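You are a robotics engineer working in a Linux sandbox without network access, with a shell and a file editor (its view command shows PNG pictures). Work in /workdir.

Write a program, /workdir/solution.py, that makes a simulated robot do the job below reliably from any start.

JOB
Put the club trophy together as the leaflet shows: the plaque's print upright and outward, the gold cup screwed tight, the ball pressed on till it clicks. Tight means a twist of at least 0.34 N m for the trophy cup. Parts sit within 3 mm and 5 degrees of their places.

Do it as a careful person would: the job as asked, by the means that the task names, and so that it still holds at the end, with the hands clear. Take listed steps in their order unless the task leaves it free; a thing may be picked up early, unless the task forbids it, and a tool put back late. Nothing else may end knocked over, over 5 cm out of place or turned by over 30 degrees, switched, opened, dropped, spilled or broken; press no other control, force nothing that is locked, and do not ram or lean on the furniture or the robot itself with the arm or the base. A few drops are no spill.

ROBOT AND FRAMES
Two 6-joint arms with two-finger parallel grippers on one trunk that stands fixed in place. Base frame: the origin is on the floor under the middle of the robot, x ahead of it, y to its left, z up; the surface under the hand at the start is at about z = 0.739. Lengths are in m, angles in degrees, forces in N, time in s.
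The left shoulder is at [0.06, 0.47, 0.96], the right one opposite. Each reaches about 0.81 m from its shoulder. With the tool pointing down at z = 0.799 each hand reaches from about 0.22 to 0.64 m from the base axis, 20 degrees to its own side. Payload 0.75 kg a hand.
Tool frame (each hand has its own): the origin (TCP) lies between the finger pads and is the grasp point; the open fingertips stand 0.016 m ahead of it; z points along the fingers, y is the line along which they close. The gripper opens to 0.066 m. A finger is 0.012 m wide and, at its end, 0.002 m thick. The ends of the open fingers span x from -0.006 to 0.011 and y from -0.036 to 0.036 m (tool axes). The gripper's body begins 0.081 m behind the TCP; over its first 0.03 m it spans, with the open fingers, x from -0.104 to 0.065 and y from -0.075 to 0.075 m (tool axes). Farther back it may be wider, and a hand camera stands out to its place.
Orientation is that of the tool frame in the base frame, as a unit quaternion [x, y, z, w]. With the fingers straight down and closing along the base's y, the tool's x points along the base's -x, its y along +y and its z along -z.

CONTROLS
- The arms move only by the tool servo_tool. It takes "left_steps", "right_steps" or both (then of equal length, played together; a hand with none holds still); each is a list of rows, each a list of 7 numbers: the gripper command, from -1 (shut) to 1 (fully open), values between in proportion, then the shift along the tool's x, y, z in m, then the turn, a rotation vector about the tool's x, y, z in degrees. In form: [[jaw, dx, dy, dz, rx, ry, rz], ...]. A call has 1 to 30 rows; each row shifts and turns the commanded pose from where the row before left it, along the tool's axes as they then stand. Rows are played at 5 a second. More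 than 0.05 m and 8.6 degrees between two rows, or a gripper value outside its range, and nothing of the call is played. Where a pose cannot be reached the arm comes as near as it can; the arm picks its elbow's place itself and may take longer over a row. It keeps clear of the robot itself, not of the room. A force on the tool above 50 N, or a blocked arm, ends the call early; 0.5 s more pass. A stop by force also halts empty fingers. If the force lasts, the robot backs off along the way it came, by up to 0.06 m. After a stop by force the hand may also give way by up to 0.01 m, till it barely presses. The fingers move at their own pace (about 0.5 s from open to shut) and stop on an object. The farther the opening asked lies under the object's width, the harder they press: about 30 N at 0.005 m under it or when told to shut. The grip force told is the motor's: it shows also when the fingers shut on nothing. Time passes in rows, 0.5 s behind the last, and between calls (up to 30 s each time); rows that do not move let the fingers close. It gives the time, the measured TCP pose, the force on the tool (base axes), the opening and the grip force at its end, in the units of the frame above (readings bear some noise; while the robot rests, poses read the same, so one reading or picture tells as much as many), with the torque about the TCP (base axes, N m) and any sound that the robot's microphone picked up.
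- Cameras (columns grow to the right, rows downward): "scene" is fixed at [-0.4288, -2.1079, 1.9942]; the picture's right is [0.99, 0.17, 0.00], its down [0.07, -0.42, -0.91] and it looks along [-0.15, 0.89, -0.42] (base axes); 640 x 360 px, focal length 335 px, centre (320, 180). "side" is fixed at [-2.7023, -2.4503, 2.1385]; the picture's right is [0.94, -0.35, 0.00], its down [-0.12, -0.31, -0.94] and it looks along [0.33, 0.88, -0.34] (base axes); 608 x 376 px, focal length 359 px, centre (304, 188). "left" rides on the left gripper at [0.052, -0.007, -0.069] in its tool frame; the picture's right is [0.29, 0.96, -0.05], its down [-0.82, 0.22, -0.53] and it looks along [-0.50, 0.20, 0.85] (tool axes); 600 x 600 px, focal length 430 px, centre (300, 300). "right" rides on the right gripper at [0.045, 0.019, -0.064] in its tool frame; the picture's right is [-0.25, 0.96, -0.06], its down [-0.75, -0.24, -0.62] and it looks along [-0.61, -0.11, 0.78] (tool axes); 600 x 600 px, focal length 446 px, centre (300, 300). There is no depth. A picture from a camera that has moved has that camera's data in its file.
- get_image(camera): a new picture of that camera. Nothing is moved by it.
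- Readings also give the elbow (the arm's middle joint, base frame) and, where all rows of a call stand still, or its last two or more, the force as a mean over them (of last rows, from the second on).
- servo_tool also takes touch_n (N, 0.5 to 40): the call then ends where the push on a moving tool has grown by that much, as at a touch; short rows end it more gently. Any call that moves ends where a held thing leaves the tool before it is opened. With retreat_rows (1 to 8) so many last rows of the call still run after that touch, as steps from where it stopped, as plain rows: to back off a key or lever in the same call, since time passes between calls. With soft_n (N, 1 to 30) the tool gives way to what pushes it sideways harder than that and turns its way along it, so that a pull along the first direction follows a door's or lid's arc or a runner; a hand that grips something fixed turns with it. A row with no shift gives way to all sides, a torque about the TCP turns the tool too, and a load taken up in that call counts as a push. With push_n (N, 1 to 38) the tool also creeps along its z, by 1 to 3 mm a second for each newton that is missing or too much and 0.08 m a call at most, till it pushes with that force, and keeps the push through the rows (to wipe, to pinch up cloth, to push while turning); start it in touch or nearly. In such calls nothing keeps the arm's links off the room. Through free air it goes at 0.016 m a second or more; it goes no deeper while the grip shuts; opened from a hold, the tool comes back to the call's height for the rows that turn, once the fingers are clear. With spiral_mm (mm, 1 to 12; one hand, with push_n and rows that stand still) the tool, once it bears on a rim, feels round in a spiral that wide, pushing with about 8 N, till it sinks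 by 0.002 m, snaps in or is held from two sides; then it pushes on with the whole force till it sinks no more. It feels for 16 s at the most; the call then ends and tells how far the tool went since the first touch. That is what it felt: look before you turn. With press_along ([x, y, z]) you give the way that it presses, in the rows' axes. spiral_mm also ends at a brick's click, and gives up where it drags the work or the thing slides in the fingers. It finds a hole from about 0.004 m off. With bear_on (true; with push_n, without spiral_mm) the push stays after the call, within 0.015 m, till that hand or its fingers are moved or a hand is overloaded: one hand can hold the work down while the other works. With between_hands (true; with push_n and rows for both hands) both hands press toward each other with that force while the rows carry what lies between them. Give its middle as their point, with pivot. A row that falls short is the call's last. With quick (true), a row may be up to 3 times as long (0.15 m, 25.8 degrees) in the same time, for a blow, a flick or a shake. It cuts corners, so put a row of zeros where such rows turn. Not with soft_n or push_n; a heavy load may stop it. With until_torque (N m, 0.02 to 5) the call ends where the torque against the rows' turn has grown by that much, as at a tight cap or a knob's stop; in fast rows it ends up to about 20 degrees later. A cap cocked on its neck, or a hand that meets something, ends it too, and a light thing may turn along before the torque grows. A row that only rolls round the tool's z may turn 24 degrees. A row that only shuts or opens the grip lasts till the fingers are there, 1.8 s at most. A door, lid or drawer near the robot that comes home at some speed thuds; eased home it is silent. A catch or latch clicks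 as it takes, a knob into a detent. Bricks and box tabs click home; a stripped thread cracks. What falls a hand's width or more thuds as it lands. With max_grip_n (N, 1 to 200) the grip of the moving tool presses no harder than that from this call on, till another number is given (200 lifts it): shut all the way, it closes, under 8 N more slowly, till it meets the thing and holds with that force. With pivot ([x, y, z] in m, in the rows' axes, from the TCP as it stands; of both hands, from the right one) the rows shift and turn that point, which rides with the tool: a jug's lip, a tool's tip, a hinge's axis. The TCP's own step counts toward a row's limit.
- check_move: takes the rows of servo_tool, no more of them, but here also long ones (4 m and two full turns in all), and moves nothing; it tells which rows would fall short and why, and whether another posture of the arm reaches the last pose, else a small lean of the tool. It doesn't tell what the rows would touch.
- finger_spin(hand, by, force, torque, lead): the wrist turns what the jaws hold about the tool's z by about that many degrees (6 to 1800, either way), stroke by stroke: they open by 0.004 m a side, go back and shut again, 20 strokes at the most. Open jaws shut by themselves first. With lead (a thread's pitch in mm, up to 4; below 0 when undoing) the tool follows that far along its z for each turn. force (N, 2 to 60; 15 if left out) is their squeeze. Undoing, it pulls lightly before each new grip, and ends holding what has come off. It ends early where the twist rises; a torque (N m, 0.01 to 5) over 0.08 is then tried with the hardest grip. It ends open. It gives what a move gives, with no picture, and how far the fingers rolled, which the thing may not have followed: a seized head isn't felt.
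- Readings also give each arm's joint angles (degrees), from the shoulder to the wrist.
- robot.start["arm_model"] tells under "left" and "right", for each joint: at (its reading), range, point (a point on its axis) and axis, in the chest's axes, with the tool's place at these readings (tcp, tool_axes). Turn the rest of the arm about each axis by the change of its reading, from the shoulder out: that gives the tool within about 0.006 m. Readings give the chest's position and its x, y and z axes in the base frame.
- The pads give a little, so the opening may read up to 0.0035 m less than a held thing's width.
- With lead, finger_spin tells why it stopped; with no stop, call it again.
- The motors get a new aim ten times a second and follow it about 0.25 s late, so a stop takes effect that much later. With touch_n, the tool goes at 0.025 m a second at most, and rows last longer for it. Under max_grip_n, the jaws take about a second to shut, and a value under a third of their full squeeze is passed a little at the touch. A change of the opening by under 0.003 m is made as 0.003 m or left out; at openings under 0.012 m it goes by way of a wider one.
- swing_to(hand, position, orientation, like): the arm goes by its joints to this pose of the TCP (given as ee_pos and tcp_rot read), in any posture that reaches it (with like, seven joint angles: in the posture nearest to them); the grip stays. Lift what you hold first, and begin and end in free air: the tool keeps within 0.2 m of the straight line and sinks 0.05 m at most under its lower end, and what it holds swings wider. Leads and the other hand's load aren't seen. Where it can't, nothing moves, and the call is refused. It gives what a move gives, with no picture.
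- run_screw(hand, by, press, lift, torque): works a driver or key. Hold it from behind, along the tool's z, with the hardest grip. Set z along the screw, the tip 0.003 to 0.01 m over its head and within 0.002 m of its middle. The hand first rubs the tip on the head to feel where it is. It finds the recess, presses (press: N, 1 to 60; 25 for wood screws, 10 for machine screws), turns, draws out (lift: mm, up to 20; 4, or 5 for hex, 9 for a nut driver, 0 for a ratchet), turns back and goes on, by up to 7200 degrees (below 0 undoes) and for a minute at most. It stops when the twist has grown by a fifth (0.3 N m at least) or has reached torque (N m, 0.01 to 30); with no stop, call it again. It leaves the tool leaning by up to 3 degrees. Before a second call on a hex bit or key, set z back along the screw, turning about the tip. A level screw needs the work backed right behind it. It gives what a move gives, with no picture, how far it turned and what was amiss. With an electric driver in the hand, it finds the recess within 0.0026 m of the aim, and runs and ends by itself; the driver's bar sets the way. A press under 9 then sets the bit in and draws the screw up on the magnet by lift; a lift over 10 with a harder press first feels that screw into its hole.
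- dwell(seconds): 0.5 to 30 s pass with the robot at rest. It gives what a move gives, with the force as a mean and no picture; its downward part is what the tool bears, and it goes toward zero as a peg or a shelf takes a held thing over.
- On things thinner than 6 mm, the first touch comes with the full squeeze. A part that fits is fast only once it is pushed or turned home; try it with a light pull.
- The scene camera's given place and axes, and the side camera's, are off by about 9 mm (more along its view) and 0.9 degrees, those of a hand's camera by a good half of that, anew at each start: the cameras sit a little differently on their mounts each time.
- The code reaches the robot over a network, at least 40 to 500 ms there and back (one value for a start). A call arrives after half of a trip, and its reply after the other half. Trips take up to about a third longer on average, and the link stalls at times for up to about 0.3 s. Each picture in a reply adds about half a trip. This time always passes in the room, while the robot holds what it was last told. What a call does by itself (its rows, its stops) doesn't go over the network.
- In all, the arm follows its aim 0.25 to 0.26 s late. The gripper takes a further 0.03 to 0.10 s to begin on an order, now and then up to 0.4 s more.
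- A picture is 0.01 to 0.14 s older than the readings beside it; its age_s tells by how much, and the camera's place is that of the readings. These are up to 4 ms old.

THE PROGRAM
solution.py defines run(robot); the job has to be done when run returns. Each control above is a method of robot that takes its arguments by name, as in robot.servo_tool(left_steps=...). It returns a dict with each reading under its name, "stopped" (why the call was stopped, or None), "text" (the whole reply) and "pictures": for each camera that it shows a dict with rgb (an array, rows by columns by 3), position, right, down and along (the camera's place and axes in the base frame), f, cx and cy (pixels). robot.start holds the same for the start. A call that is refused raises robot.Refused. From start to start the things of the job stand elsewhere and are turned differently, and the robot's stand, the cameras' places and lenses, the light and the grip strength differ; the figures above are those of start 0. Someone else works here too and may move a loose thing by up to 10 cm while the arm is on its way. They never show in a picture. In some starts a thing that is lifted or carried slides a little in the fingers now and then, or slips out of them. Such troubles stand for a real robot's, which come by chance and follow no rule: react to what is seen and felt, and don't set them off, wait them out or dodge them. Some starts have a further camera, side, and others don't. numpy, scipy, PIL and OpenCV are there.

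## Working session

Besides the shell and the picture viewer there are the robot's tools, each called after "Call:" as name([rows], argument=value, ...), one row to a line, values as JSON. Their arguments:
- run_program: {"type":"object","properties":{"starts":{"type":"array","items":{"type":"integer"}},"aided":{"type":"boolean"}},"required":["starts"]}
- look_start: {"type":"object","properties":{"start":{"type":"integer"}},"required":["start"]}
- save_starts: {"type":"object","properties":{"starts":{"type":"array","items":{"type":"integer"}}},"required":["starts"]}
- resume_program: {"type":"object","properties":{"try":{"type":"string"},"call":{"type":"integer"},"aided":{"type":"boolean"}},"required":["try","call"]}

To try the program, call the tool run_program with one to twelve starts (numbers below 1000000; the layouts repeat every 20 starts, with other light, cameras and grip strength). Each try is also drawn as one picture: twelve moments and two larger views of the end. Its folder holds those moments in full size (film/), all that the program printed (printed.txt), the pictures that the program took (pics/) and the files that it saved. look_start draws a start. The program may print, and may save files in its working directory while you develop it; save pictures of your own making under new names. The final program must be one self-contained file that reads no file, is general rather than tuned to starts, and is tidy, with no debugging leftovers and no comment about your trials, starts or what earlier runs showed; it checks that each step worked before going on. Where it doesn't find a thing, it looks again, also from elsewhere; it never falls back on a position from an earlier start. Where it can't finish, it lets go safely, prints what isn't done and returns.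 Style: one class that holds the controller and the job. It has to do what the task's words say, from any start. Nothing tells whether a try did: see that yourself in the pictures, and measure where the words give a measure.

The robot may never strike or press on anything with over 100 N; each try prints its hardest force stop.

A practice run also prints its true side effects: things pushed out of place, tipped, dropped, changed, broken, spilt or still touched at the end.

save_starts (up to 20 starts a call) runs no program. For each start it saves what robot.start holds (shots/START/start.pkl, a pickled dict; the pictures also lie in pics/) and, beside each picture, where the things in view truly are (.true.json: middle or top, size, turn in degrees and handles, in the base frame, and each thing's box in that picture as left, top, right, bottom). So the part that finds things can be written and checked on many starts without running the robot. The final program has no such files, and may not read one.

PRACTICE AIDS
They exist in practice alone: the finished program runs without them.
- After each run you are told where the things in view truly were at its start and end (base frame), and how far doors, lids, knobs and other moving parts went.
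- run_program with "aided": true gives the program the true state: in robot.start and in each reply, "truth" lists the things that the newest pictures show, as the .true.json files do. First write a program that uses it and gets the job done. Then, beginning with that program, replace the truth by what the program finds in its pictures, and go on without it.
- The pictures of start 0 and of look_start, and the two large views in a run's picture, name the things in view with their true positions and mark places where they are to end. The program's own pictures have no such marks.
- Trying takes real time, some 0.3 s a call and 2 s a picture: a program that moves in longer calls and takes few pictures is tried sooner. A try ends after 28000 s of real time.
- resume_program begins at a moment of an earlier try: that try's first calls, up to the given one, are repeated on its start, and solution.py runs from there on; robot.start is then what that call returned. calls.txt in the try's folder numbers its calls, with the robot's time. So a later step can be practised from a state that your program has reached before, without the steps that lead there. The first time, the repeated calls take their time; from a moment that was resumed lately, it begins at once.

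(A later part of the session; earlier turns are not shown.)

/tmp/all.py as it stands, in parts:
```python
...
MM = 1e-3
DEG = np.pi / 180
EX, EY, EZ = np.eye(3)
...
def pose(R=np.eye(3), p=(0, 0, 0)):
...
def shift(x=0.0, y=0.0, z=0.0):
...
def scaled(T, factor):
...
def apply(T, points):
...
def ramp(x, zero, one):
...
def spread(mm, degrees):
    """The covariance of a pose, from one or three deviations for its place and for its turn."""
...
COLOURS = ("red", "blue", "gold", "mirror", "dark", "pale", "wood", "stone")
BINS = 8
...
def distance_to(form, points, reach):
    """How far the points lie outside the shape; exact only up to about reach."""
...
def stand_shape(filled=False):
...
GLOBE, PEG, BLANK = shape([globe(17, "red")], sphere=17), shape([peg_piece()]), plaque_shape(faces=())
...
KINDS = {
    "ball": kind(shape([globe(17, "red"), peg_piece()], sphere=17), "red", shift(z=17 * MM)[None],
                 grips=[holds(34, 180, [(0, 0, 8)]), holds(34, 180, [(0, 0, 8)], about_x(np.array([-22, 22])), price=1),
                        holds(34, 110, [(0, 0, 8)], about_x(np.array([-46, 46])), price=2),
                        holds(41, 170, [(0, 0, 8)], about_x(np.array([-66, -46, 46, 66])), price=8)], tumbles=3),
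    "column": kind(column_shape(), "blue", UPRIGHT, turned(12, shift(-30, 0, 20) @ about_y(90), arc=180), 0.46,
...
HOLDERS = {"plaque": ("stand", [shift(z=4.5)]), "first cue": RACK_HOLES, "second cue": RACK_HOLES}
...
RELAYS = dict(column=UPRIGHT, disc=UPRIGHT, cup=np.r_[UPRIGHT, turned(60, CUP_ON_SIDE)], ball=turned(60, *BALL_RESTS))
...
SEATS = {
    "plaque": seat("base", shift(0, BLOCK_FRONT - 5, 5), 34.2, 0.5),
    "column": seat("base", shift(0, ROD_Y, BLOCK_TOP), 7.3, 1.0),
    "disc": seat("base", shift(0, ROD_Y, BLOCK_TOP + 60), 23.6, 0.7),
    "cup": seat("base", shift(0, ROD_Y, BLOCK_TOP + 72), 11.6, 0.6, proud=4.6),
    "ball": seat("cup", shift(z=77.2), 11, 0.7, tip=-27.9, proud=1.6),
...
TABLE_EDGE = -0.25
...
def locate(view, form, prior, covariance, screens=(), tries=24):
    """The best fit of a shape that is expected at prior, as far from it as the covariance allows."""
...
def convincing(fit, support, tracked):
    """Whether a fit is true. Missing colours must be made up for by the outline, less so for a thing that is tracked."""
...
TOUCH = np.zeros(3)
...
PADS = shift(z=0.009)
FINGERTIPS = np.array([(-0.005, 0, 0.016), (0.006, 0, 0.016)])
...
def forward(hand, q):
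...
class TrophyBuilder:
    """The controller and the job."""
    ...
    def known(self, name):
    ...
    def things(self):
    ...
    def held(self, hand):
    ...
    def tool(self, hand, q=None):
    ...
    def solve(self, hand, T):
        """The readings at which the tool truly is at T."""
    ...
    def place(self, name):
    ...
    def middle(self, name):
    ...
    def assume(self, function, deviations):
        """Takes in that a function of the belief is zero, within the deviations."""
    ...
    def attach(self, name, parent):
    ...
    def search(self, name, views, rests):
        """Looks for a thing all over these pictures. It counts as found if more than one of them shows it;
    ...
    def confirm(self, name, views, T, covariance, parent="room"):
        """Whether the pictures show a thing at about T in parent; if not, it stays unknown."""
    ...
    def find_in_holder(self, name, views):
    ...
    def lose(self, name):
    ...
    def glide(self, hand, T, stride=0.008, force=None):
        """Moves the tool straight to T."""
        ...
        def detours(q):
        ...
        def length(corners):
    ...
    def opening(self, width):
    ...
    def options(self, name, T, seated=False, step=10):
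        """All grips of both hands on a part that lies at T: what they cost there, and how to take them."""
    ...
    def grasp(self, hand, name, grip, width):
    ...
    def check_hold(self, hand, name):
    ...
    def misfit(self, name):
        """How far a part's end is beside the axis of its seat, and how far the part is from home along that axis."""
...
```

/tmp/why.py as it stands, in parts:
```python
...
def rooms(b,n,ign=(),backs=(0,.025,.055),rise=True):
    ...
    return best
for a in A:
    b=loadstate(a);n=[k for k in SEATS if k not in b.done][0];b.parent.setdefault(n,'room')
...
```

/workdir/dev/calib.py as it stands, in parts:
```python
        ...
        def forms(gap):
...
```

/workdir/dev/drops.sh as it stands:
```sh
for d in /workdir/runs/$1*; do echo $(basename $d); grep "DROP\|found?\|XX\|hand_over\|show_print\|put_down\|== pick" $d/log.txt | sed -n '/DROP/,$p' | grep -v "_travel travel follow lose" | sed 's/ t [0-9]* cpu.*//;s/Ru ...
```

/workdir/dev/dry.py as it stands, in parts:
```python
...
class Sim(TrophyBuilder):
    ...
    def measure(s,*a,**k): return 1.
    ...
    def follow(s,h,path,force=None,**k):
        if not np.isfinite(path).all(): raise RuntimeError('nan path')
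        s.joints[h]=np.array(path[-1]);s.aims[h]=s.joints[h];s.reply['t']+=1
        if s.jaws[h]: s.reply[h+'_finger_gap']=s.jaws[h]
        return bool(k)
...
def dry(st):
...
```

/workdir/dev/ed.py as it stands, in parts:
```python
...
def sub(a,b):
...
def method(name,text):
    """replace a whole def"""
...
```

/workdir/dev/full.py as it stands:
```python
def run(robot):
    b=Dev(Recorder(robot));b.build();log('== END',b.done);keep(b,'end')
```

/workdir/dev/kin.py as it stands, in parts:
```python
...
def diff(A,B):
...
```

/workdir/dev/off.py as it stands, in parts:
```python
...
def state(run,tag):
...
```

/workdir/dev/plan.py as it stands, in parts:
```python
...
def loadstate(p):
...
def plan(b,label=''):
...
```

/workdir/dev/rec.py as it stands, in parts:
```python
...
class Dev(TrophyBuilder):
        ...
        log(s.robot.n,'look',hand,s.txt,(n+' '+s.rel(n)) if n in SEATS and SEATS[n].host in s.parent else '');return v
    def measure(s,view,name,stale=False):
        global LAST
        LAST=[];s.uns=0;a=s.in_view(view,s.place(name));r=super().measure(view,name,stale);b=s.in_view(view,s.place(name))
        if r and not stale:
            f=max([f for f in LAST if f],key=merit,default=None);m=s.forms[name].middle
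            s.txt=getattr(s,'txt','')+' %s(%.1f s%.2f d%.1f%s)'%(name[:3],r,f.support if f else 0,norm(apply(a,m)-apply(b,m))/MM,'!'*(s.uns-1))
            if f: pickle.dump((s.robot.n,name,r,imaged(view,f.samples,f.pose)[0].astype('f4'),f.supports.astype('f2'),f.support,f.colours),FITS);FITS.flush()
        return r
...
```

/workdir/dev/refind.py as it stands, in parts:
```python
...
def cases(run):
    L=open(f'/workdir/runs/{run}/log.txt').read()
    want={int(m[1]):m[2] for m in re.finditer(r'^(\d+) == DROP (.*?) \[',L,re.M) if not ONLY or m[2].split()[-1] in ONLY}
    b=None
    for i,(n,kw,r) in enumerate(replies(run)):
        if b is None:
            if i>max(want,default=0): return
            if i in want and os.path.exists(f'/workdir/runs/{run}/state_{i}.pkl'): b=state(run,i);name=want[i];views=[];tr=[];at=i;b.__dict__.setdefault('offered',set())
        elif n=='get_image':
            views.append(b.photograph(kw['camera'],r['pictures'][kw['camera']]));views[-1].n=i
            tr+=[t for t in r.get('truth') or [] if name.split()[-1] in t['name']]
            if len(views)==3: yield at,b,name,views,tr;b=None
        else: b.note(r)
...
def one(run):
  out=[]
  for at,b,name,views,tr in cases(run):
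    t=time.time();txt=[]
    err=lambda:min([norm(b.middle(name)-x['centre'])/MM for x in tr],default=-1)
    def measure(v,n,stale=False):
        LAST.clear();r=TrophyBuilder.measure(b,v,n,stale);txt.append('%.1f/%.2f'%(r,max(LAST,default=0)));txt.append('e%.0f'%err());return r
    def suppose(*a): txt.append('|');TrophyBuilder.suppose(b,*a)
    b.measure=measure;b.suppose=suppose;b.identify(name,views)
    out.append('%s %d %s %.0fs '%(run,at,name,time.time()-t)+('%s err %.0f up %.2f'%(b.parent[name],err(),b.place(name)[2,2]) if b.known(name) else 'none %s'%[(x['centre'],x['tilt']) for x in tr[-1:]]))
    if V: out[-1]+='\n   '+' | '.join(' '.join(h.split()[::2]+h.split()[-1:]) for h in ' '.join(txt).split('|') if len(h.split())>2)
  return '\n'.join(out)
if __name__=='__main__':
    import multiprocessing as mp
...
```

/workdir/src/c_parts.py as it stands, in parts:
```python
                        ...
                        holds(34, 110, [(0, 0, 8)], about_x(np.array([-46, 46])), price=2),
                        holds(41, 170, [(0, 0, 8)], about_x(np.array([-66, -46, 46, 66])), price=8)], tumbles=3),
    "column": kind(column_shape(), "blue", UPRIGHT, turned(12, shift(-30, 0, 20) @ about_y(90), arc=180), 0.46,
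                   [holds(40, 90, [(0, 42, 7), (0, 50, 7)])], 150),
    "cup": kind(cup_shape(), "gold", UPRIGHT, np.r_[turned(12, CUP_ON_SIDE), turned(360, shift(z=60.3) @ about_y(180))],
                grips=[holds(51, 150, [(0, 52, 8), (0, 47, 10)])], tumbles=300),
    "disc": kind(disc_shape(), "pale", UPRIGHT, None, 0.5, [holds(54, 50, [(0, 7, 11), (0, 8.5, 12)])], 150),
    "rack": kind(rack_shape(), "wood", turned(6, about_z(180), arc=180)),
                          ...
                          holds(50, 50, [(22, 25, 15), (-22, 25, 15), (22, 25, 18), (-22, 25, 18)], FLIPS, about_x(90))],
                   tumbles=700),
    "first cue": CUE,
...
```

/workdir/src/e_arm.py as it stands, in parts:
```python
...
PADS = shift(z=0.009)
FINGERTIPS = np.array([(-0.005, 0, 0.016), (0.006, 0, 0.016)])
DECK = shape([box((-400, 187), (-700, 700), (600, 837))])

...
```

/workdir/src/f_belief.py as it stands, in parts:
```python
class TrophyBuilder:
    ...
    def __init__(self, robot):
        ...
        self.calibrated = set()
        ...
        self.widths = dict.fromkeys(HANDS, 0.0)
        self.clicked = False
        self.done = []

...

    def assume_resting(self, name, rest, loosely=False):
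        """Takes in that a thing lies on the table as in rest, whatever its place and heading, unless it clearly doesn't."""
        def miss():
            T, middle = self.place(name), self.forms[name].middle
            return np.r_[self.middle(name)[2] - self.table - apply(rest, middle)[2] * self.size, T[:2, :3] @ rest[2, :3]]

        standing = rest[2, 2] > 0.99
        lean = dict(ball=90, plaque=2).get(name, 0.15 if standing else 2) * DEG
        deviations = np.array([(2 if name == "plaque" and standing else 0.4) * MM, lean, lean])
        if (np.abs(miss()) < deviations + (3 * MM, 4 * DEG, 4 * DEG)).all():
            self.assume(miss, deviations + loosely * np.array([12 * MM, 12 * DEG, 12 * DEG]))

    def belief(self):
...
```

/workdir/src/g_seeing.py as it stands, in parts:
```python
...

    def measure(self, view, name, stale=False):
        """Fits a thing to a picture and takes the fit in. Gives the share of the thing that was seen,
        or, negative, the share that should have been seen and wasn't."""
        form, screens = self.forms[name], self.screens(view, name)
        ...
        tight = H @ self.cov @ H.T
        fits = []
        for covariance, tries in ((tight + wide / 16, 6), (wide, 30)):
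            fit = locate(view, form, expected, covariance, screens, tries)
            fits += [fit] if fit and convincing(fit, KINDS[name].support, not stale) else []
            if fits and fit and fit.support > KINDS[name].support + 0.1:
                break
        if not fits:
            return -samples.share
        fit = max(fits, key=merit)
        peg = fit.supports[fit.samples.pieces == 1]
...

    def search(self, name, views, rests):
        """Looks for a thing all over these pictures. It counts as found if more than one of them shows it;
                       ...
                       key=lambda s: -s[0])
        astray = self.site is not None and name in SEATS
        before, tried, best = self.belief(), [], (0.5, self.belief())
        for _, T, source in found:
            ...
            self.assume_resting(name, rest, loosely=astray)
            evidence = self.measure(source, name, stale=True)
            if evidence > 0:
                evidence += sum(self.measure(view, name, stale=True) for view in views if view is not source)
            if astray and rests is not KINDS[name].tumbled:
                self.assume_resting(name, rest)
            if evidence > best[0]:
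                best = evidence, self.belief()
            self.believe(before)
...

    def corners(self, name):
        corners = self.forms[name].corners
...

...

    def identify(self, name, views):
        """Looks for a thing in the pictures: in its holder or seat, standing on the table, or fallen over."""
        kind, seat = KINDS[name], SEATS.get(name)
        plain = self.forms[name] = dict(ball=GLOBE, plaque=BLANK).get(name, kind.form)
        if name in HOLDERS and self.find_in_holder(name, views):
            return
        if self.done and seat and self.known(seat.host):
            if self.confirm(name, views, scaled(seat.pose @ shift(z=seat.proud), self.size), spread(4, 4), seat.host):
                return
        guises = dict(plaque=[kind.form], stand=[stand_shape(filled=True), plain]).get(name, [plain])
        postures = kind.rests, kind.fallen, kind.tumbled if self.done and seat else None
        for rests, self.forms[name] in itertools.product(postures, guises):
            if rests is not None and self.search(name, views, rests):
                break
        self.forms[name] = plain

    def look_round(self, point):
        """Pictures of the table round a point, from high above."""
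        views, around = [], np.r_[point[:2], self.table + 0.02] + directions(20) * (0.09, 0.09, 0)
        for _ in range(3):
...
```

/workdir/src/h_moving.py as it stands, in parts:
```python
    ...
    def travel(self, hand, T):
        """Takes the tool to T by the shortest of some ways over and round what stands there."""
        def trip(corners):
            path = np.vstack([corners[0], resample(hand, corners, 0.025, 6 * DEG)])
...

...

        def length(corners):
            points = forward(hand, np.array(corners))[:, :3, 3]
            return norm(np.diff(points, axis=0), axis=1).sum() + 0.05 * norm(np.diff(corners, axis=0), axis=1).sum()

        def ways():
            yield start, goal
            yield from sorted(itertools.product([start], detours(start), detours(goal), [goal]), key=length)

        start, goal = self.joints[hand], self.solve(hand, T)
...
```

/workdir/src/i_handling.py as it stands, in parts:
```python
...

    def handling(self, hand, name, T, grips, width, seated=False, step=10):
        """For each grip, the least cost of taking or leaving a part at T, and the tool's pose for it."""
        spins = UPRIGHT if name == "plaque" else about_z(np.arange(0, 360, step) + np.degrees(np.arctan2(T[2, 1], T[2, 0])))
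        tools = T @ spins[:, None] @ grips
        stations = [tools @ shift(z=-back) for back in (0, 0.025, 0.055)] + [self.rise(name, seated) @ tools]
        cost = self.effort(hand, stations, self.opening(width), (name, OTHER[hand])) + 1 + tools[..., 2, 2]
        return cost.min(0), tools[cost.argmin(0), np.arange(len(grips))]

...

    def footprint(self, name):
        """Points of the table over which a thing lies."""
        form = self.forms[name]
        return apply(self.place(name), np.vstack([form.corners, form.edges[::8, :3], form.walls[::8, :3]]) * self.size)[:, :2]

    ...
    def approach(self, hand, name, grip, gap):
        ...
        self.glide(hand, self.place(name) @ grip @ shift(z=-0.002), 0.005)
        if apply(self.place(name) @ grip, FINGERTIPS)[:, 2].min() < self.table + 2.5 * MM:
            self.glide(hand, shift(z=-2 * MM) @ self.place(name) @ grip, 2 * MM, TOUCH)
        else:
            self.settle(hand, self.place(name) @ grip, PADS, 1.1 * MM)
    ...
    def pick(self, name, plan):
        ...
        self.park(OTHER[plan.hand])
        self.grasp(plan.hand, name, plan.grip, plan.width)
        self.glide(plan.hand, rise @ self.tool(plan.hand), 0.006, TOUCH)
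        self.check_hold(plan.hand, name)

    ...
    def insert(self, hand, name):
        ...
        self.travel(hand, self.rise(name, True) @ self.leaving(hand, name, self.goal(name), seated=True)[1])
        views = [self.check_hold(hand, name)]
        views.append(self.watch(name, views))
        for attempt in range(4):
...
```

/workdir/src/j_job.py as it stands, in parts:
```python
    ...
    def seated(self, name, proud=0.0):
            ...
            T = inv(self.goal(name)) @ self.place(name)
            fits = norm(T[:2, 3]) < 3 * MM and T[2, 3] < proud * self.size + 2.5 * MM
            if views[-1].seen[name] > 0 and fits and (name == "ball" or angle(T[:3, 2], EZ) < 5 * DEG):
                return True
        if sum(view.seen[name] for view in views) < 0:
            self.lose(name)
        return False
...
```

View /tmp/m.png

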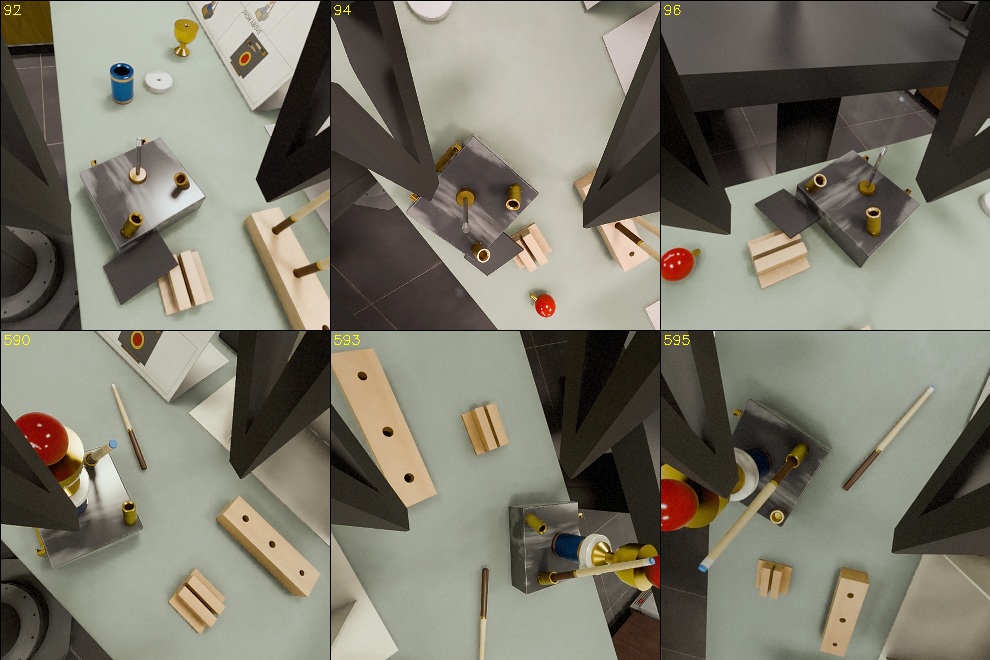

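```bash
cd /workdir && cat > /tmp/e3.py <<'EOF'
exec(open('/workdir/dev/ed.py').read())
method('convincing','''
def conviction(fit, support, tracked):
    """By how much a fit is better than a true one has to be. Missing colours must be made up for by the outline,
    less so for a thing that is tracked."""
    lack = max(0.35 - np.mean(list(fit.colours.values()) or [1]), 0)
    return fit.support - support - lack * (0.45 if tracked else 1.6)
''')
sub('''    def measure(self, view, name, stale=False):
        """Fits a thing to a picture and takes the fit in. Gives the share of the thing that was seen,
        or, negative, the share that should have been seen and wasn't."""''','''    def measure(self, view, name, stale=False, doubt=0.0):
        """Fits a thing to a picture and takes the fit in. Gives the share of the thing that was seen,
        or, negative, the share that should have been seen and wasn't. A near miss counts less."""''')
sub('''        fits = []
        for covariance, tries in ((tight + wide / 16, 6), (wide, 30)):
            fit = locate(view, form, expected, covariance, screens, tries)
            fits += [fit] if fit and convincing(fit, KINDS[name].support, not stale) else []
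            if fits and fit and fit.support > KINDS[name].support + 0.1:
                break
        if not fits:
            return -samples.share
''','''        fits, margins = [], []
        for covariance, tries in ((tight + wide / 16, 6), (wide, 30)):
            fit = locate(view, form, expected, covariance, screens, tries)
            margins.append(conviction(fit, KINDS[name].support + doubt, not stale) if fit else -1)
            fits += [fit] * bool(margins[-1] > 0)
            if fits and fit and fit.support > KINDS[name].support + 0.1:
                break
        if not fits:
            return -samples.share * ramp(max(margins), 0.02, -0.12)
''')
sub('''        astray = self.site is not None and name in SEATS
''','''        astray, doubt = self.site is not None and name in SEATS, KINDS[name].doubt
''')
sub('''            evidence = self.measure(source, name, stale=True)
            if evidence > 0:
                evidence += sum(self.measure(view, name, stale=True) for view in views if view is not source)''',
'''            evidence = self.measure(source, name, True, doubt)
            if evidence > 0:
                evidence += sum(self.measure(view, name, True, doubt) for view in views if view is not source)''')
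method('kind','''
def kind(form, colours, rests=None, fallen=None, support=0.55, grips=(), tumbles=0, doubt=0.0):
    """One of the colours shows on the thing. A true fit reaches support, and doubt more in a search. rests and fallen
    are its poses on a table; so many tumbles stand for all the ways in which it may come to lie on other things."""
    turns = pose(Rotation.random(tumbles + 1, np.random.default_rng(0)).as_matrix()) @ shift(*-form.middle)
    return Record(form=form, colours=[BINS + COLOURS.index(c) for c in colours.split()], rests=rests, fallen=fallen,
                  tumbled=shift(z=np.linspace(0.02, 0.06, tumbles + 1)) @ turns, support=support, doubt=doubt, grips=grips)
''')
sub('tumbles=700)','tumbles=700, doubt=0.13)')
method('identify','''
    def identify(self, name, views):
        """Looks for a thing in the pictures: in its seat or holder, standing on the table, or fallen."""
        kind, seat = KINDS[name], SEATS.get(name)
        guise = self.forms[name] = GLOBE if name == "ball" else kind.form
        if name == self.offered and self.known(seat.host):
            if self.confirm(name, views, scaled(seat.pose @ shift(z=seat.proud), self.size), spread(4, 4), seat.host):
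                return
        plain = self.forms[name] = BLANK if name == "plaque" else guise
        if name in HOLDERS and self.find_in_holder(name, views):
            return
        postures = kind.rests, kind.fallen, kind.tumbled if self.done and seat else None
        for rests, self.forms[name] in itertools.product(postures, [stand_shape(filled=True)] * (name == "stand") + [guise]):
            if rests is not None and self.search(name, views, rests):
                break
        self.forms[name] = plain
        if name in RELAYS and self.known(name) and self.known(seat.host) and self.misfit(name)[0] < 12 * MM:
            self.attach(name, seat.host)
''')
sub('''        self.clicked = False
''','''        self.offered = None
        self.clicked = False
''')
sub('''        views = [self.check_hold(hand, name)]
''','''        self.offered = name
        views = [self.check_hold(hand, name)]
''')
sub('''        self.grasp(plan.hand, name, plan.grip, plan.width)
''','''        self.grasp(plan.hand, name, plan.grip, plan.width)
        self.offered = None
''')
sub('''norm(T[:2, 3]) < 3 * MM and T[2, 3] < proud''','''norm(T[:2, 3]) < 3 * MM and -4 * MM < T[2, 3] < proud''')
sub('''        if sum(view.seen[name] for view in views) < 0:
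            self.lose(name)''','''        if sum(view.seen[name] for view in views) < 0 or T[2, 3] < -4 * MM:
            self.offered = name if name in RELAYS else None
            self.lose(name)''')
sub('''        lean = dict(ball=90, plaque=2).get(name, 0.15 if standing else 2) * DEG
''','''        lean = dict(ball=90, plaque=2).get(name, 0.15) * DEG if standing else MM / self.forms[name].radius
''')
sub('''        tools = T @ spins[:, None] @ grips
''','''        tools = T @ spins[:, None] @ grips
        tools = shift(z=np.clip(1.5 * MM - self.tip_height(tools), 0, 4 * MM)) @ tools
''')
sub('''    def handling(self''','''    def tip_height(self, tool):
        return apply(tool, FINGERTIPS)[..., 2].min(-1) - self.table

    def handling(self''')
sub('''        if apply(self.place(name) @ grip, FINGERTIPS)[:, 2].min() < self.table + 2.5 * MM:
            self.glide(hand, shift(z=-2 * MM) @ self.place(name) @ grip, 2 * MM, TOUCH)
''','''        height = self.tip_height(self.place(name) @ grip)
        if height < 3 * MM:
            self.glide(hand, shift(z=-height - MM) @ self.place(name) @ grip, 2 * MM, TOUCH)
''')
sub('''        def length(corners):
            points = forward(hand, np.array(corners))[:, :3, 3]
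            return norm(np.diff(points, axis=0), axis=1).sum() + 0.05 * norm(np.diff(corners, axis=0), axis=1).sum()

        def ways():
            yield start, goal
            yield from sorted(itertools.product([start], detours(start), detours(goal), [goal]), key=length)
''','''        def lengths(corners):
            postures = np.concatenate([np.linspace(corners[:, i], corners[:, i + 1], 5, axis=1) for i in range(3)], 1)
            points = forward(hand, postures)[..., :3, 3]
            steps = norm(np.diff(points, axis=1), axis=2) + 0.05 * norm(np.diff(postures, axis=1), axis=2)
            if self.held(hand):
                _, behind, height = np.moveaxis(apply(self.bench, points[:, 1:]), -1, 0)
                steps *= 1 + 40 * height * (0.25 + ramp(behind - TABLE_EDGE, 0.18, -0.02))
            return steps.sum(1)

        def ways():
            if not self.held(hand):
                yield start, goal
            corners = np.array(list(itertools.product([start], [start, *detours(start)], [goal, *detours(goal)], [goal])))
            yield from corners[lengths(corners).argsort()]
''')
sub('''by the shortest of some ways over and round what stands there."""''','''by the shortest of some ways over and round what stands there.
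        With a load, low ways well inside the table's edge count as shorter."""''')
EOF
python - <<'EOF'
s=open('/workdir/dev/dry.py').read()
s=s.replace("""        s.joints[h]=np.array(path[-1])""","""        if s.held(h) and sys._getframe(1).f_code.co_name=='travel':
            P=apply(s.bench@s.tool(h,np.array(path))@s.state[s.held(h)],s.forms[s.held(h)].middle);open('/tmp/carry.txt','a').write(''.join('%s %.3f %.3f\\n'%(s.held(h)[:3],p[1]+.25,p[2]) for p in P))
        s.joints[h]=np.array(path[-1])""")
open('/workdir/dev/dry.py','w').write(s)
EOF
cat > /tmp/carry.py <<'EOF'
import numpy as np,os
L=[l.split() for l in open('/tmp/carry.txt')];os.remove('/tmp/carry.txt')
for n in 'pla col dis cup bal fir sec'.split():
    v=np.array([l[1:] for l in L if l[0]==n],float);print(n,len(v),'edge<6cm %.2f  mean edge %.3f  height %.3f'%((v[:,0]<.06).mean(),*v.mean(0)),end=' | ')
print()
EOF
rm -f /tmp/carry.txt; python dev/dry.py $(seq 0 9) | grep -c XX; python /tmp/carry.py; python /tmp/e3.py && python dev/dry.py $(seq 0 9) | cut -c1-150; python /tmp/carry.py
```

```text
0
pla 205 edge<6cm 0.13  mean edge 0.119  height 0.130 | col 256 edge<6cm 0.00  mean edge 0.130  height 0.136 | dis 268 edge<6cm 0.01  mean edge 0.129  height 0.131 | cup 200 edge<6cm 0.00  mean edge 0.179  height 0.149 | bal 525 edge<6cm 0.12  mean edge 0.116  height 0.150 | fir 210 edge<6cm 0.00  mean edge 0.188  height 0.191 | sec 310 edge<6cm 0.00  mean edge 0.221  height 0.174 | 
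0 17s peg-0.4 bal:r0.0 DOWN drag174[ 0.39 -0.08] pla:r0.0 >1.9 col:l0.1 >0.1 dis:l0.1 >0.1 cup:l0.1 >0.1 bal:r0.1 >0.2 fir:r0.0 >0.1 sec:r0.1 >0.0
1 24s drag131[ 0.29 -0.08] pla:r0.0 >0.6 col:l0.1 >0.1 dis:l0.1 >0.1 cup:r0.0 >0.0 peg0.5 bal:r2.4 DOWN bal:r0.1 >0.4 fir:r0.0 >0.1 sec:r0.1 >0.0
2 25s peg0.5 bal:r0.8 DOWN col:l0.0 DOWN drag123[ 0.35 -0.02] pla:r0.0 >0.6 col:l0.0 >0.0 dis:l0.0 >0.0 cup:l0.0 >0.0 bal:r0.1 >0.2 fir:r0.0 >0.1 sec:
3 20s drag72[0.29 0.05] pla:r0.0 >1.2 col:r0.0 >0.0 dis:l0.1 >0.1 cup:l0.0 >0.0 peg0.5 bal:r0.1 >3.3 fir:r0.2 >1.9 sec:r0.0 >0.1
4 16s drag58[ 0.39 -0.08] pla:r0.0 >1.4 col:l0.1 >0.1 dis:r0.0 >0.0 cup:l0.1 >0.1 peg-0.4 bal:r0.0 >0.4 fir:r0.0 >0.1 sec:r0.1 >0.1
5 21s drag56[0.34 0.05] pla:r0.0 >0.6 col:l0.0 >0.0 dis:l0.0 >0.0 cup:l0.0 >0.0 peg0.5 bal:r1.5 DOWN bal:r0.1 >0.2 fir:r0.1 >0.3 sec:l0.8 >0.2
6 27s drag58[ 0.31 -0.03] pla:r0.0 >0.9 col:l0.0 >0.0 dis:l2.0 >0.1 cup:l0.0 >0.0 peg0.5 bal:r1.3 DOWN bal:r0.1 >2.1 fir:r0.1 >0.2 sec:r0.0 >0.0
7 15s drag102[ 0.37 -0.07] pla:r0.0 >1.1 col:l0.1 >0.2 dis:l0.1 >0.1 cup:l0.1 >0.4 peg0.5 bal:r1.9 >1.9 fir:r0.0 >0.1 sec:r0.1 >0.0
8 14s drag19[ 0.37 -0.07] pla:r0.0 >1.6 col:l0.1 >0.2 dis:l0.1 >0.1 cup:l0.1 >0.1 peg-0.4 bal:r0.4 >0.1 fir:r0.0 >0.1 sec:r0.1 >0.0
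9 24s pla:r0.0 >0.7 col:l0.1 >0.1 dis:r2.6 >0.0 cup:l0.1 >0.1 peg0.5 bal:r1.2 DOWN bal:r2.7 >2.0 fir:r0.0 >0.1 sec:r0.1 >0.0
pla 218 edge<6cm 0.12  mean edge 0.138  height 0.133 | col 269 edge<6cm 0.00  mean edge 0.167  height 0.140 | dis 282 edge<6cm 0.00  mean edge 0.158  height 0.123 | cup 212 edge<6cm 0.00  mean edge 0.194  height 0.146 | bal 538 edge<6cm 0.01  mean edge 0.146  height 0.154 | fir 213 edge<6cm 0.00  mean edge 0.228  height 0.186 | sec 320 edge<6cm 0.00  mean edge 0.226  height 0.166 | 
```

```bash
cd /workdir && sed -i "s/setdefault('offered',set())/setdefault('offered',None)/" dev/refind.py && python dev/refind.py 026 | sed 's/026_start//' | cut -c1-70 | tr '\n' ';'; cat > /tmp/t.py <<'EOF'
import sys;sys.argv=sys.argv[:1]
src=open('/workdir/dev/refind.py').read();exec(src[:src.index("if __name__")])
ONLY=['plaque','cue']
for run in ('026_start28','026_start20','026_start34','026_start27'):
  for at,b,name,views,tr in cases(run):
    b.identify(name,views)
    if b.known(name): c=b.options(name,b.place(name))[0];print(run,name,'grips',np.isfinite(c).sum(),c.min().round(1))
EOF
python /tmp/t.py
```

```text
026_start28 first cue grips 10 1.8
026_start28 second cue grips 0 inf
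026_start20 plaque grips 5 0.9
026_start34 plaque grips 32 0.1
026_start34 first cue grips 8 2.0
026_start34 second cue grips 8 1.4
026_start27 plaque grips 60 0.0multiprocessing.pool.RemoteTraceback: 
"""
Traceback (most recent call last):
  File "/workdir/dev/refind.py", line 30, in one
    b.measure=measure;b.suppose=suppose;b.identify(name,views)
                                        ~~~~~~~~~~^^^^^^^^^^^^
  File "/tmp/all.py", line 1166, in identify
    if rests is not None and self.search(name, views, rests):
                             ~~~~~~~~~~~^^^^^^^^^^^^^^^^^^^^
  File "/tmp/all.py", line 1057, in search
    evidence = self.measure(source, name, True, doubt)
TypeError: one.<locals>.measure() takes from 2 to 3 positional arguments but 4 were given
"""

The above exception was the direct cause of the following exception:

Traceback (most recent call last):
  File "/workdir/dev/refind.py", line 37, in <module>
    for r in mp.Pool(2).imap(one,runs): print(r,flush=True)
             ~~~~~~~~~~~~~~~^^^^^^^^^^
TypeError: one.<locals>.measure() takes from 2 to 3 positional arguments but 4 were given
```

```bash
cd /workdir && sed -i "s/def measure(v,n,stale=False):/def measure(v,n,stale=False,doubt=0):/;s/measure(b,v,n,stale)/measure(b,v,n,stale,doubt)/" dev/refind.py && sed -i "s/def measure(s,view,name,stale=False):/def measure(s,view,name,stale=False,doubt=0):/;s/super().measure(view,name,stale)/super().measure(view,name,stale,doubt)/" dev/rec.py && python dev/refind.py 026 | sed 's/026_start//' | cut -c1-70 | tr '\n' ';'; cat > /tmp/t.py <<'EOF'
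import sys;sys.argv=sys.argv[:1]
src=open('/workdir/dev/refind.py').read();exec(src[:src.index("if __name__")])
ONLY=['cue']
for at,b,name,views,tr in cases('026_start28'):
    b.identify(name,views)
    pickle.dump(b.__dict__,open('/tmp/cue28.pkl','wb'))
EOF
python /tmp/t.py; python /tmp/why.py /tmp/cue28.pkl
```

```text
20 89 plaque 12s room err 5 up 0.07;20 318 column 2s none [([0.172, -0.069, 0.075], 0)];21 70 plaque 7s room err 849 up 0.66;23 64 plaque 5s room err 7 up 1.00;23 137 column 2s room err 7 up 0.00;23 194 disc 0s room err 7 up 1.00;23 247 cup 5s room err 6 up -1.00;23 508 ball 0s room err 10 up 1.00;23 592 first cue 7s room err 6 up -0.04;23 687 second cue 8s room err 5 up -0.03;27 62 plaque 7s room err 7 up 1.00;27 229 column 2s room err 7 up 0.00;27 289 disc 0s room err 6 up 1.00;27 338 cup 4s room err 6 up 0.16;27 580 ball 1s none [([0.703, -0.188, 0.007], 66)];28 61 plaque 89s none [([0.134, -0.109, -0.001], 90)];28 88 column 9s room err 3 up -0.67;28 164 disc 0s room err 2 up 1.00;28 214 cup 4s room err 2 up 0.15;28 437 ball 0s room err 7 up 1.00;28 507 first cue 8s room err 4 up -0.04;28 587 second cue 9s room err 3 up -0.02;34 61 plaque 12s room err 4 up -0.01;34 86 column 4s none [([0.226, 0.258, 0.761], 90)];34 173 disc 0s room err 6 up 1.00;34 228 cup 4s room err 4 up 0.15;34 492 ball 0s room err 6 up 1.00;34 590 first cue 7s room err 5 up -0.03;34 664 second cue 7s room err 9 up -0.12;mp/cue28.pkl second cue [ 0.53 -0.02  0.74] best -3.3 left z[ 0.2  -0.33 -0.92] short -3.3 -rack -3.3 -first cue -3.3 -base -3.3 -back -3.3
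```

```bash
cd /workdir && cat > /tmp/e4.py <<'EOF'
exec(open('/workdir/dev/ed.py').read())
sub('np.clip(1.5 * MM - self.tip_height(tools), 0, 4 * MM)','np.clip(2.5 * MM - self.tip_height(tools), 0, 5 * MM)')
sub('''        if height < 3 * MM:
            self.glide(hand, shift(z=-height - MM)''','''        if height < 4 * MM and self.forms[name].half.min() < 7 * MM:
            self.glide(hand, shift(z=-height - MM)''')
method('assume_resting','''
    def assume_resting(self, name, rest, loosely=False):
        """Takes in that a thing lies on the table as in rest, whatever its place and heading."""
        def miss():
            height = self.middle(name)[2] - self.table - apply(rest, self.forms[name].middle)[2] * self.size
            return np.r_[height, self.place(name)[:2, :3] @ rest[2, :3]]

        standing = rest[2, 2] > 0.99
        lean = dict(ball=90, plaque=2).get(name, 0.15) * DEG if standing else 0.5 * MM / self.forms[name].radius
        sink = (2 if name == "plaque" and standing else 0.4) * MM
        self.assume(miss, [12 * MM, 12 * DEG, 12 * DEG] if loosely else [sink, lean, lean])
''')
sub('''            if astray and rests is not KINDS[name].tumbled:
                self.assume_resting(name, rest)
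            if evidence > best[0]:
''','''            if astray and evidence > best[0] and not self.come_to_rest(name, None if rests is KINDS[name].tumbled else rest):
                evidence = 0
            if evidence > best[0]:
''')
sub('''    def search(self, name''','''    def come_to_rest(self, name, rest):
        """Whether a part can lie as it seems to: against other things or, as is then taken in, on the table as in rest."""
        points = self.skeleton(name)
        room = min(distance_to(self.forms[other], apply(inv(self.place(other)), points) / self.size, 0.02).min()
                   for other in self.things() if other != name)
        if room > 4 * MM and rest is not None:
            self.assume_resting(name, rest)
            return True
        return -5 * MM < room < 5 * MM and points[:, 2].min() > self.table - 5 * MM

    def search(self, name''')
method('footprint','''
    def footprint(self, name):
        return self.skeleton(name)[:, :2]
''')
sub('''    def corners(self, name):''','''    def skeleton(self, name):
        """Points along a thing's edges and axes."""
        form = self.forms[name]
        return apply(self.place(name), np.vstack([form.corners, form.edges[::4, :3], form.walls[::4, :3]]) * self.size)

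    def corners(self, name):''')
EOF
python /tmp/e4.py; cat > /tmp/t.py <<'EOF'
import sys;sys.argv=sys.argv[:1]
src=open('/workdir/dev/refind.py').read();exec(src[:src.index("if __name__")])
ONLY=['plaque','cue','column']
for run in ('026_start28','026_start20','026_start34','026_start21'):
  for at,b,name,views,tr in cases(run):
    if (run,name)==('026_start28','plaque'): continue
    b.identify(name,views)
    if b.known(name): c=b.options(name,b.place(name))[0];print(run,name,'grips',np.isfinite(c).sum(),c.min().round(1),(b.middle(name)-b.table*EZ)/MM,'%.3f'%b.place(name)[2,2],[(t['centre'],t['tilt']) for t in tr[-2:]][0 if 'first' in name else -1])
    else: print(run,name,'none')
EOF
python /tmp/t.py
```

```text
026_start28 column none
026_start28 first cue grips 16 1.4 [ 479.54 -278.69    3.86] -0.020 ([0.476, -0.28, 0.742], 91)
026_start28 second cue grips 0 inf [524.66 -21.69   3.85] -0.016 ([0.522, -0.023, 0.742], 91)
026_start20 plaque grips 7 0.9 [ 383.48 -185.96   11.73] 0.070 ([0.379, -0.187, 0.753], 94)
026_start20 column none
026_start34 plaque grips 33 0.0 [ 316.32 -172.96    1.97] -0.006 ([0.319, -0.174, 0.744], 90)
026_start34 column none
026_start34 first cue grips 18 2.0 [417.66  56.66   3.85] -0.022 ([0.422, 0.055, 0.746], 91)
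026_start34 second cue grips 30 1.3 [420.55  63.39   3.61] -0.023 ([0.424, 0.063, 0.746], 91)
026_start21 plaque none
```

```bash
cd /workdir && cat > /tmp/e5.py <<'EOF'
exec(open('/workdir/dev/ed.py').read())
method('come_to_rest','''
    def come_to_rest(self, name, rest):
        """Whether a part can lie as it seems to: against other things or, as is then taken in, on the table as in rest."""
        room = min(distance_to(self.forms[a], apply(inv(self.place(a)), self.skeleton(b)) / self.size, 0.02).min()
                   for a, b in itertools.permutations(self.things(), 2) if name in (a, b))
        if room > 4 * MM and rest is not None:
            self.assume_resting(name, rest)
            return True
        return room < 5 * MM and self.skeleton(name)[:, 2].min() > self.table - 5 * MM
''')
EOF
python /tmp/e5.py; sed -i "s/^ONLY=.*/ONLY=['plaque','column']/;s/for run in (.*/for run in ('026_start28','026_start21'):/" /tmp/t.py; python /tmp/t.py; cat > /tmp/t2.py <<'EOF'
import sys;sys.argv=sys.argv[:1]
src=open('/tmp/why.py').read();exec(src[:src.index("for a in A")])
b=loadstate('/tmp/cue28.pkl');n='second cue';r,h,T=rooms(b,n)
print(r,h,b.tip_height(T),apply(b.bench,b.place(n)[:3,3]),apply(b.bench@b.place(n),.17*EZ))
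for ig in ((),('first cue',),('base','cup','ball','column','disc','first cue')):
  for k in (b.bench,None):
    kk=b.bench;b.bench=k;b.state['table']=b.state['table']-.003;r,h,T=rooms(b,n,ig);b.state['table']=b.state['table']+.003;b.bench=kk
    print(ig,k is None,'%.1f'%(r/MM),h,T[:3,2],(inv(b.place(n))@T@PADS)[:3,3]/MM,'tip %.1f'%(b.tip_height(T)/MM),np.degrees(b.solve(h,T)))
EOF
python /tmp/t2.py
```

```text
026_start28 column none
026_start21 plaque grips 0 inf [314.8  -38.26  22.74] 0.660 ([0.057, -0.317, -0.006], 90)
-0.0032994009035320656 left 0.0006491455936273871 [-0.21 -0.05  0.01] [-0.37  0.03  0.  ]
() False -0.3 left [ 0.2  -0.33 -0.92] [ -4.63   1.69 102.62] tip 0.6 [43.93 68.88 35.95  5.57 53.98 97.66]
() True -0.3 left [ 0.2  -0.33 -0.92] [ -4.63   1.69 102.62] tip 0.6 [43.93 68.88 35.95  5.57 53.98 97.66]
('first cue',) False -0.3 left [ 0.2  -0.33 -0.92] [ -4.63   1.69 102.62] tip 0.6 [43.93 68.88 35.95  5.57 53.98 97.66]
('first cue',) True -0.3 left [ 0.2  -0.33 -0.92] [ -4.63   1.69 102.62] tip 0.6 [43.93 68.88 35.95  5.57 53.98 97.66]
('base', 'cup', 'ball', 'column', 'disc', 'first cue') False -0.3 left [ 0.2  -0.33 -0.92] [ -4.63   1.69 102.62] tip 0.6 [43.93 68.88 35.95  5.57 53.98 97.66]
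('base', 'cup', 'ball', 'column', 'disc', 'first cue') True -0.3 left [ 0.2  -0.33 -0.92] [ -4.63   1.69 102.62] tip 0.6 [43.93 68.88 35.95  5.57 53.98 97.66]
```

```bash
cd /workdir && cat > /tmp/e6.py <<'EOF'
exec(open('/workdir/dev/ed.py').read())
method('tip_height','''
    def tip_height(self, tool, gap):
        tips = np.array(list(itertools.product((-0.005, 0.006), (-gap / 2, gap / 2), [0.016])))
        return apply(tool, tips)[..., 2].min(-1) - self.table
''')
sub('self.tip_height(tools), 0, 5 * MM)','self.tip_height(tools, self.opening(width)), 0, 5 * MM)')
sub('self.tip_height(self.place(name) @ grip)','self.tip_height(self.place(name) @ grip, gap)')
sub('FINGERTIPS = np.array([(-0.005, 0, 0.016), (0.006, 0, 0.016)])\n','')
sub('return room < 5 * MM and','return abs(room) < 5 * MM and')
EOF
python /tmp/e6.py; cat > /tmp/t.py <<'EOF'
import sys;sys.argv=sys.argv[:1]
src=open('/workdir/dev/refind.py').read();exec(src[:src.index("if __name__")])
ONLY=['column','cue']
for at,b,name,views,tr in cases('026_start28'):
    def c(n,rest):
        r={(x,y):distance_to(b.forms[x], apply(inv(b.place(x)), b.skeleton(y)) / b.size, 0.02).min() for x,y in itertools.permutations(b.things(),2) if n in (x,y)}
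        print(n,[(k,round(v/MM,1)) for k,v in r.items() if v<.02],(b.skeleton(n)[:,2].min()-b.table)/MM,apply(inv(b.place('base')),b.middle(n))/MM);return TrophyBuilder.come_to_rest(b,n,rest)
    b.come_to_rest=c;b.identify(name,views)
    if b.known(name): c=b.options(name,b.place(name))[0];print(name,'grips',np.isfinite(c).sum(),c.min().round(1))
EOF
python /tmp/t.py | cut -c1-200 | awk 'NR<3 || /cue/'; python dev/pics.py 026_start28 3 300 $(grep get_image runs/026_start28/calls.txt | awk '$1>88 && $1<96{print $1":300,300,150"}')
```

```text
first cue [(('rack', 'first cue'), np.float64(4.5)), (('first cue', 'rack'), np.float64(0.6))] -2.082735965303728 [147.22 173.1    3.64]
first cue grips 24 1.5
second cue [] -1.2074610766454885 [-105.86  110.18    3.64]
second cue grips 15 3.0
```

View /tmp/m.png

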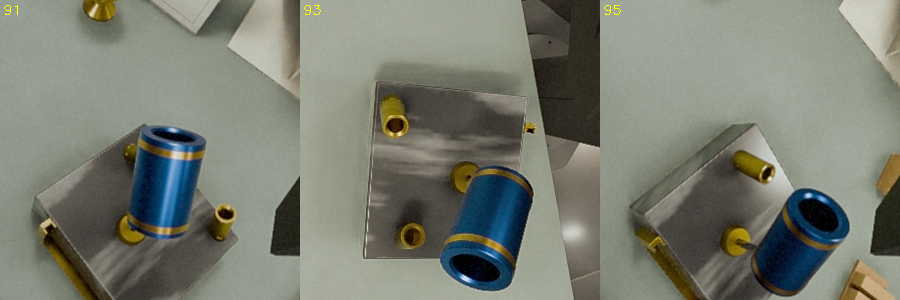

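```bash
cd /workdir && python dev/refind.py -v column 026_start28 | cut -c1-600
```

```text
026_start28 88 column 10s none [([0.381, -0.061, 0.853], 49)]
   0.5/0.46 -0.6/0.15 -0.6/0.15 e92 | 0.2/0.54 -0.3/0.57 -0.4/0.47 e112 | 0.3/0.47 -0.6/0.13 -0.6/0.41 e97 | 0.8/0.60 -0.8/0.10 -0.9/0.17 e119 | 0.7/0.48 -0.8/0.22 -0.9/0.11 e92
```

```bash
cd /workdir && cat > /tmp/e7.py <<'EOF'
exec(open('/workdir/dev/ed.py').read())
sub('np.linspace(0.02, 0.06, tumbles + 1)','np.geomspace(0.015, 0.13, tumbles + 1)')
sub('(0, 50, 7)])], 150)','(0, 50, 7)])], 400)');sub('(0, 8.5, 12)])], 150)','(0, 8.5, 12)])], 300)');sub('tumbles=300','tumbles=500');sub('tumbles=3)','tumbles=5)')
EOF
python /tmp/e7.py;  python dev/refind.py column 026_start28 | cut -c1-600; python dev/build.py dev/rec.py dev/drop.py dev/full.py; cp -r src /tmp/src_027
```

```text
026_start28 88 column 14s none [([0.381, -0.061, 0.853], 49)]
2152 lines
```

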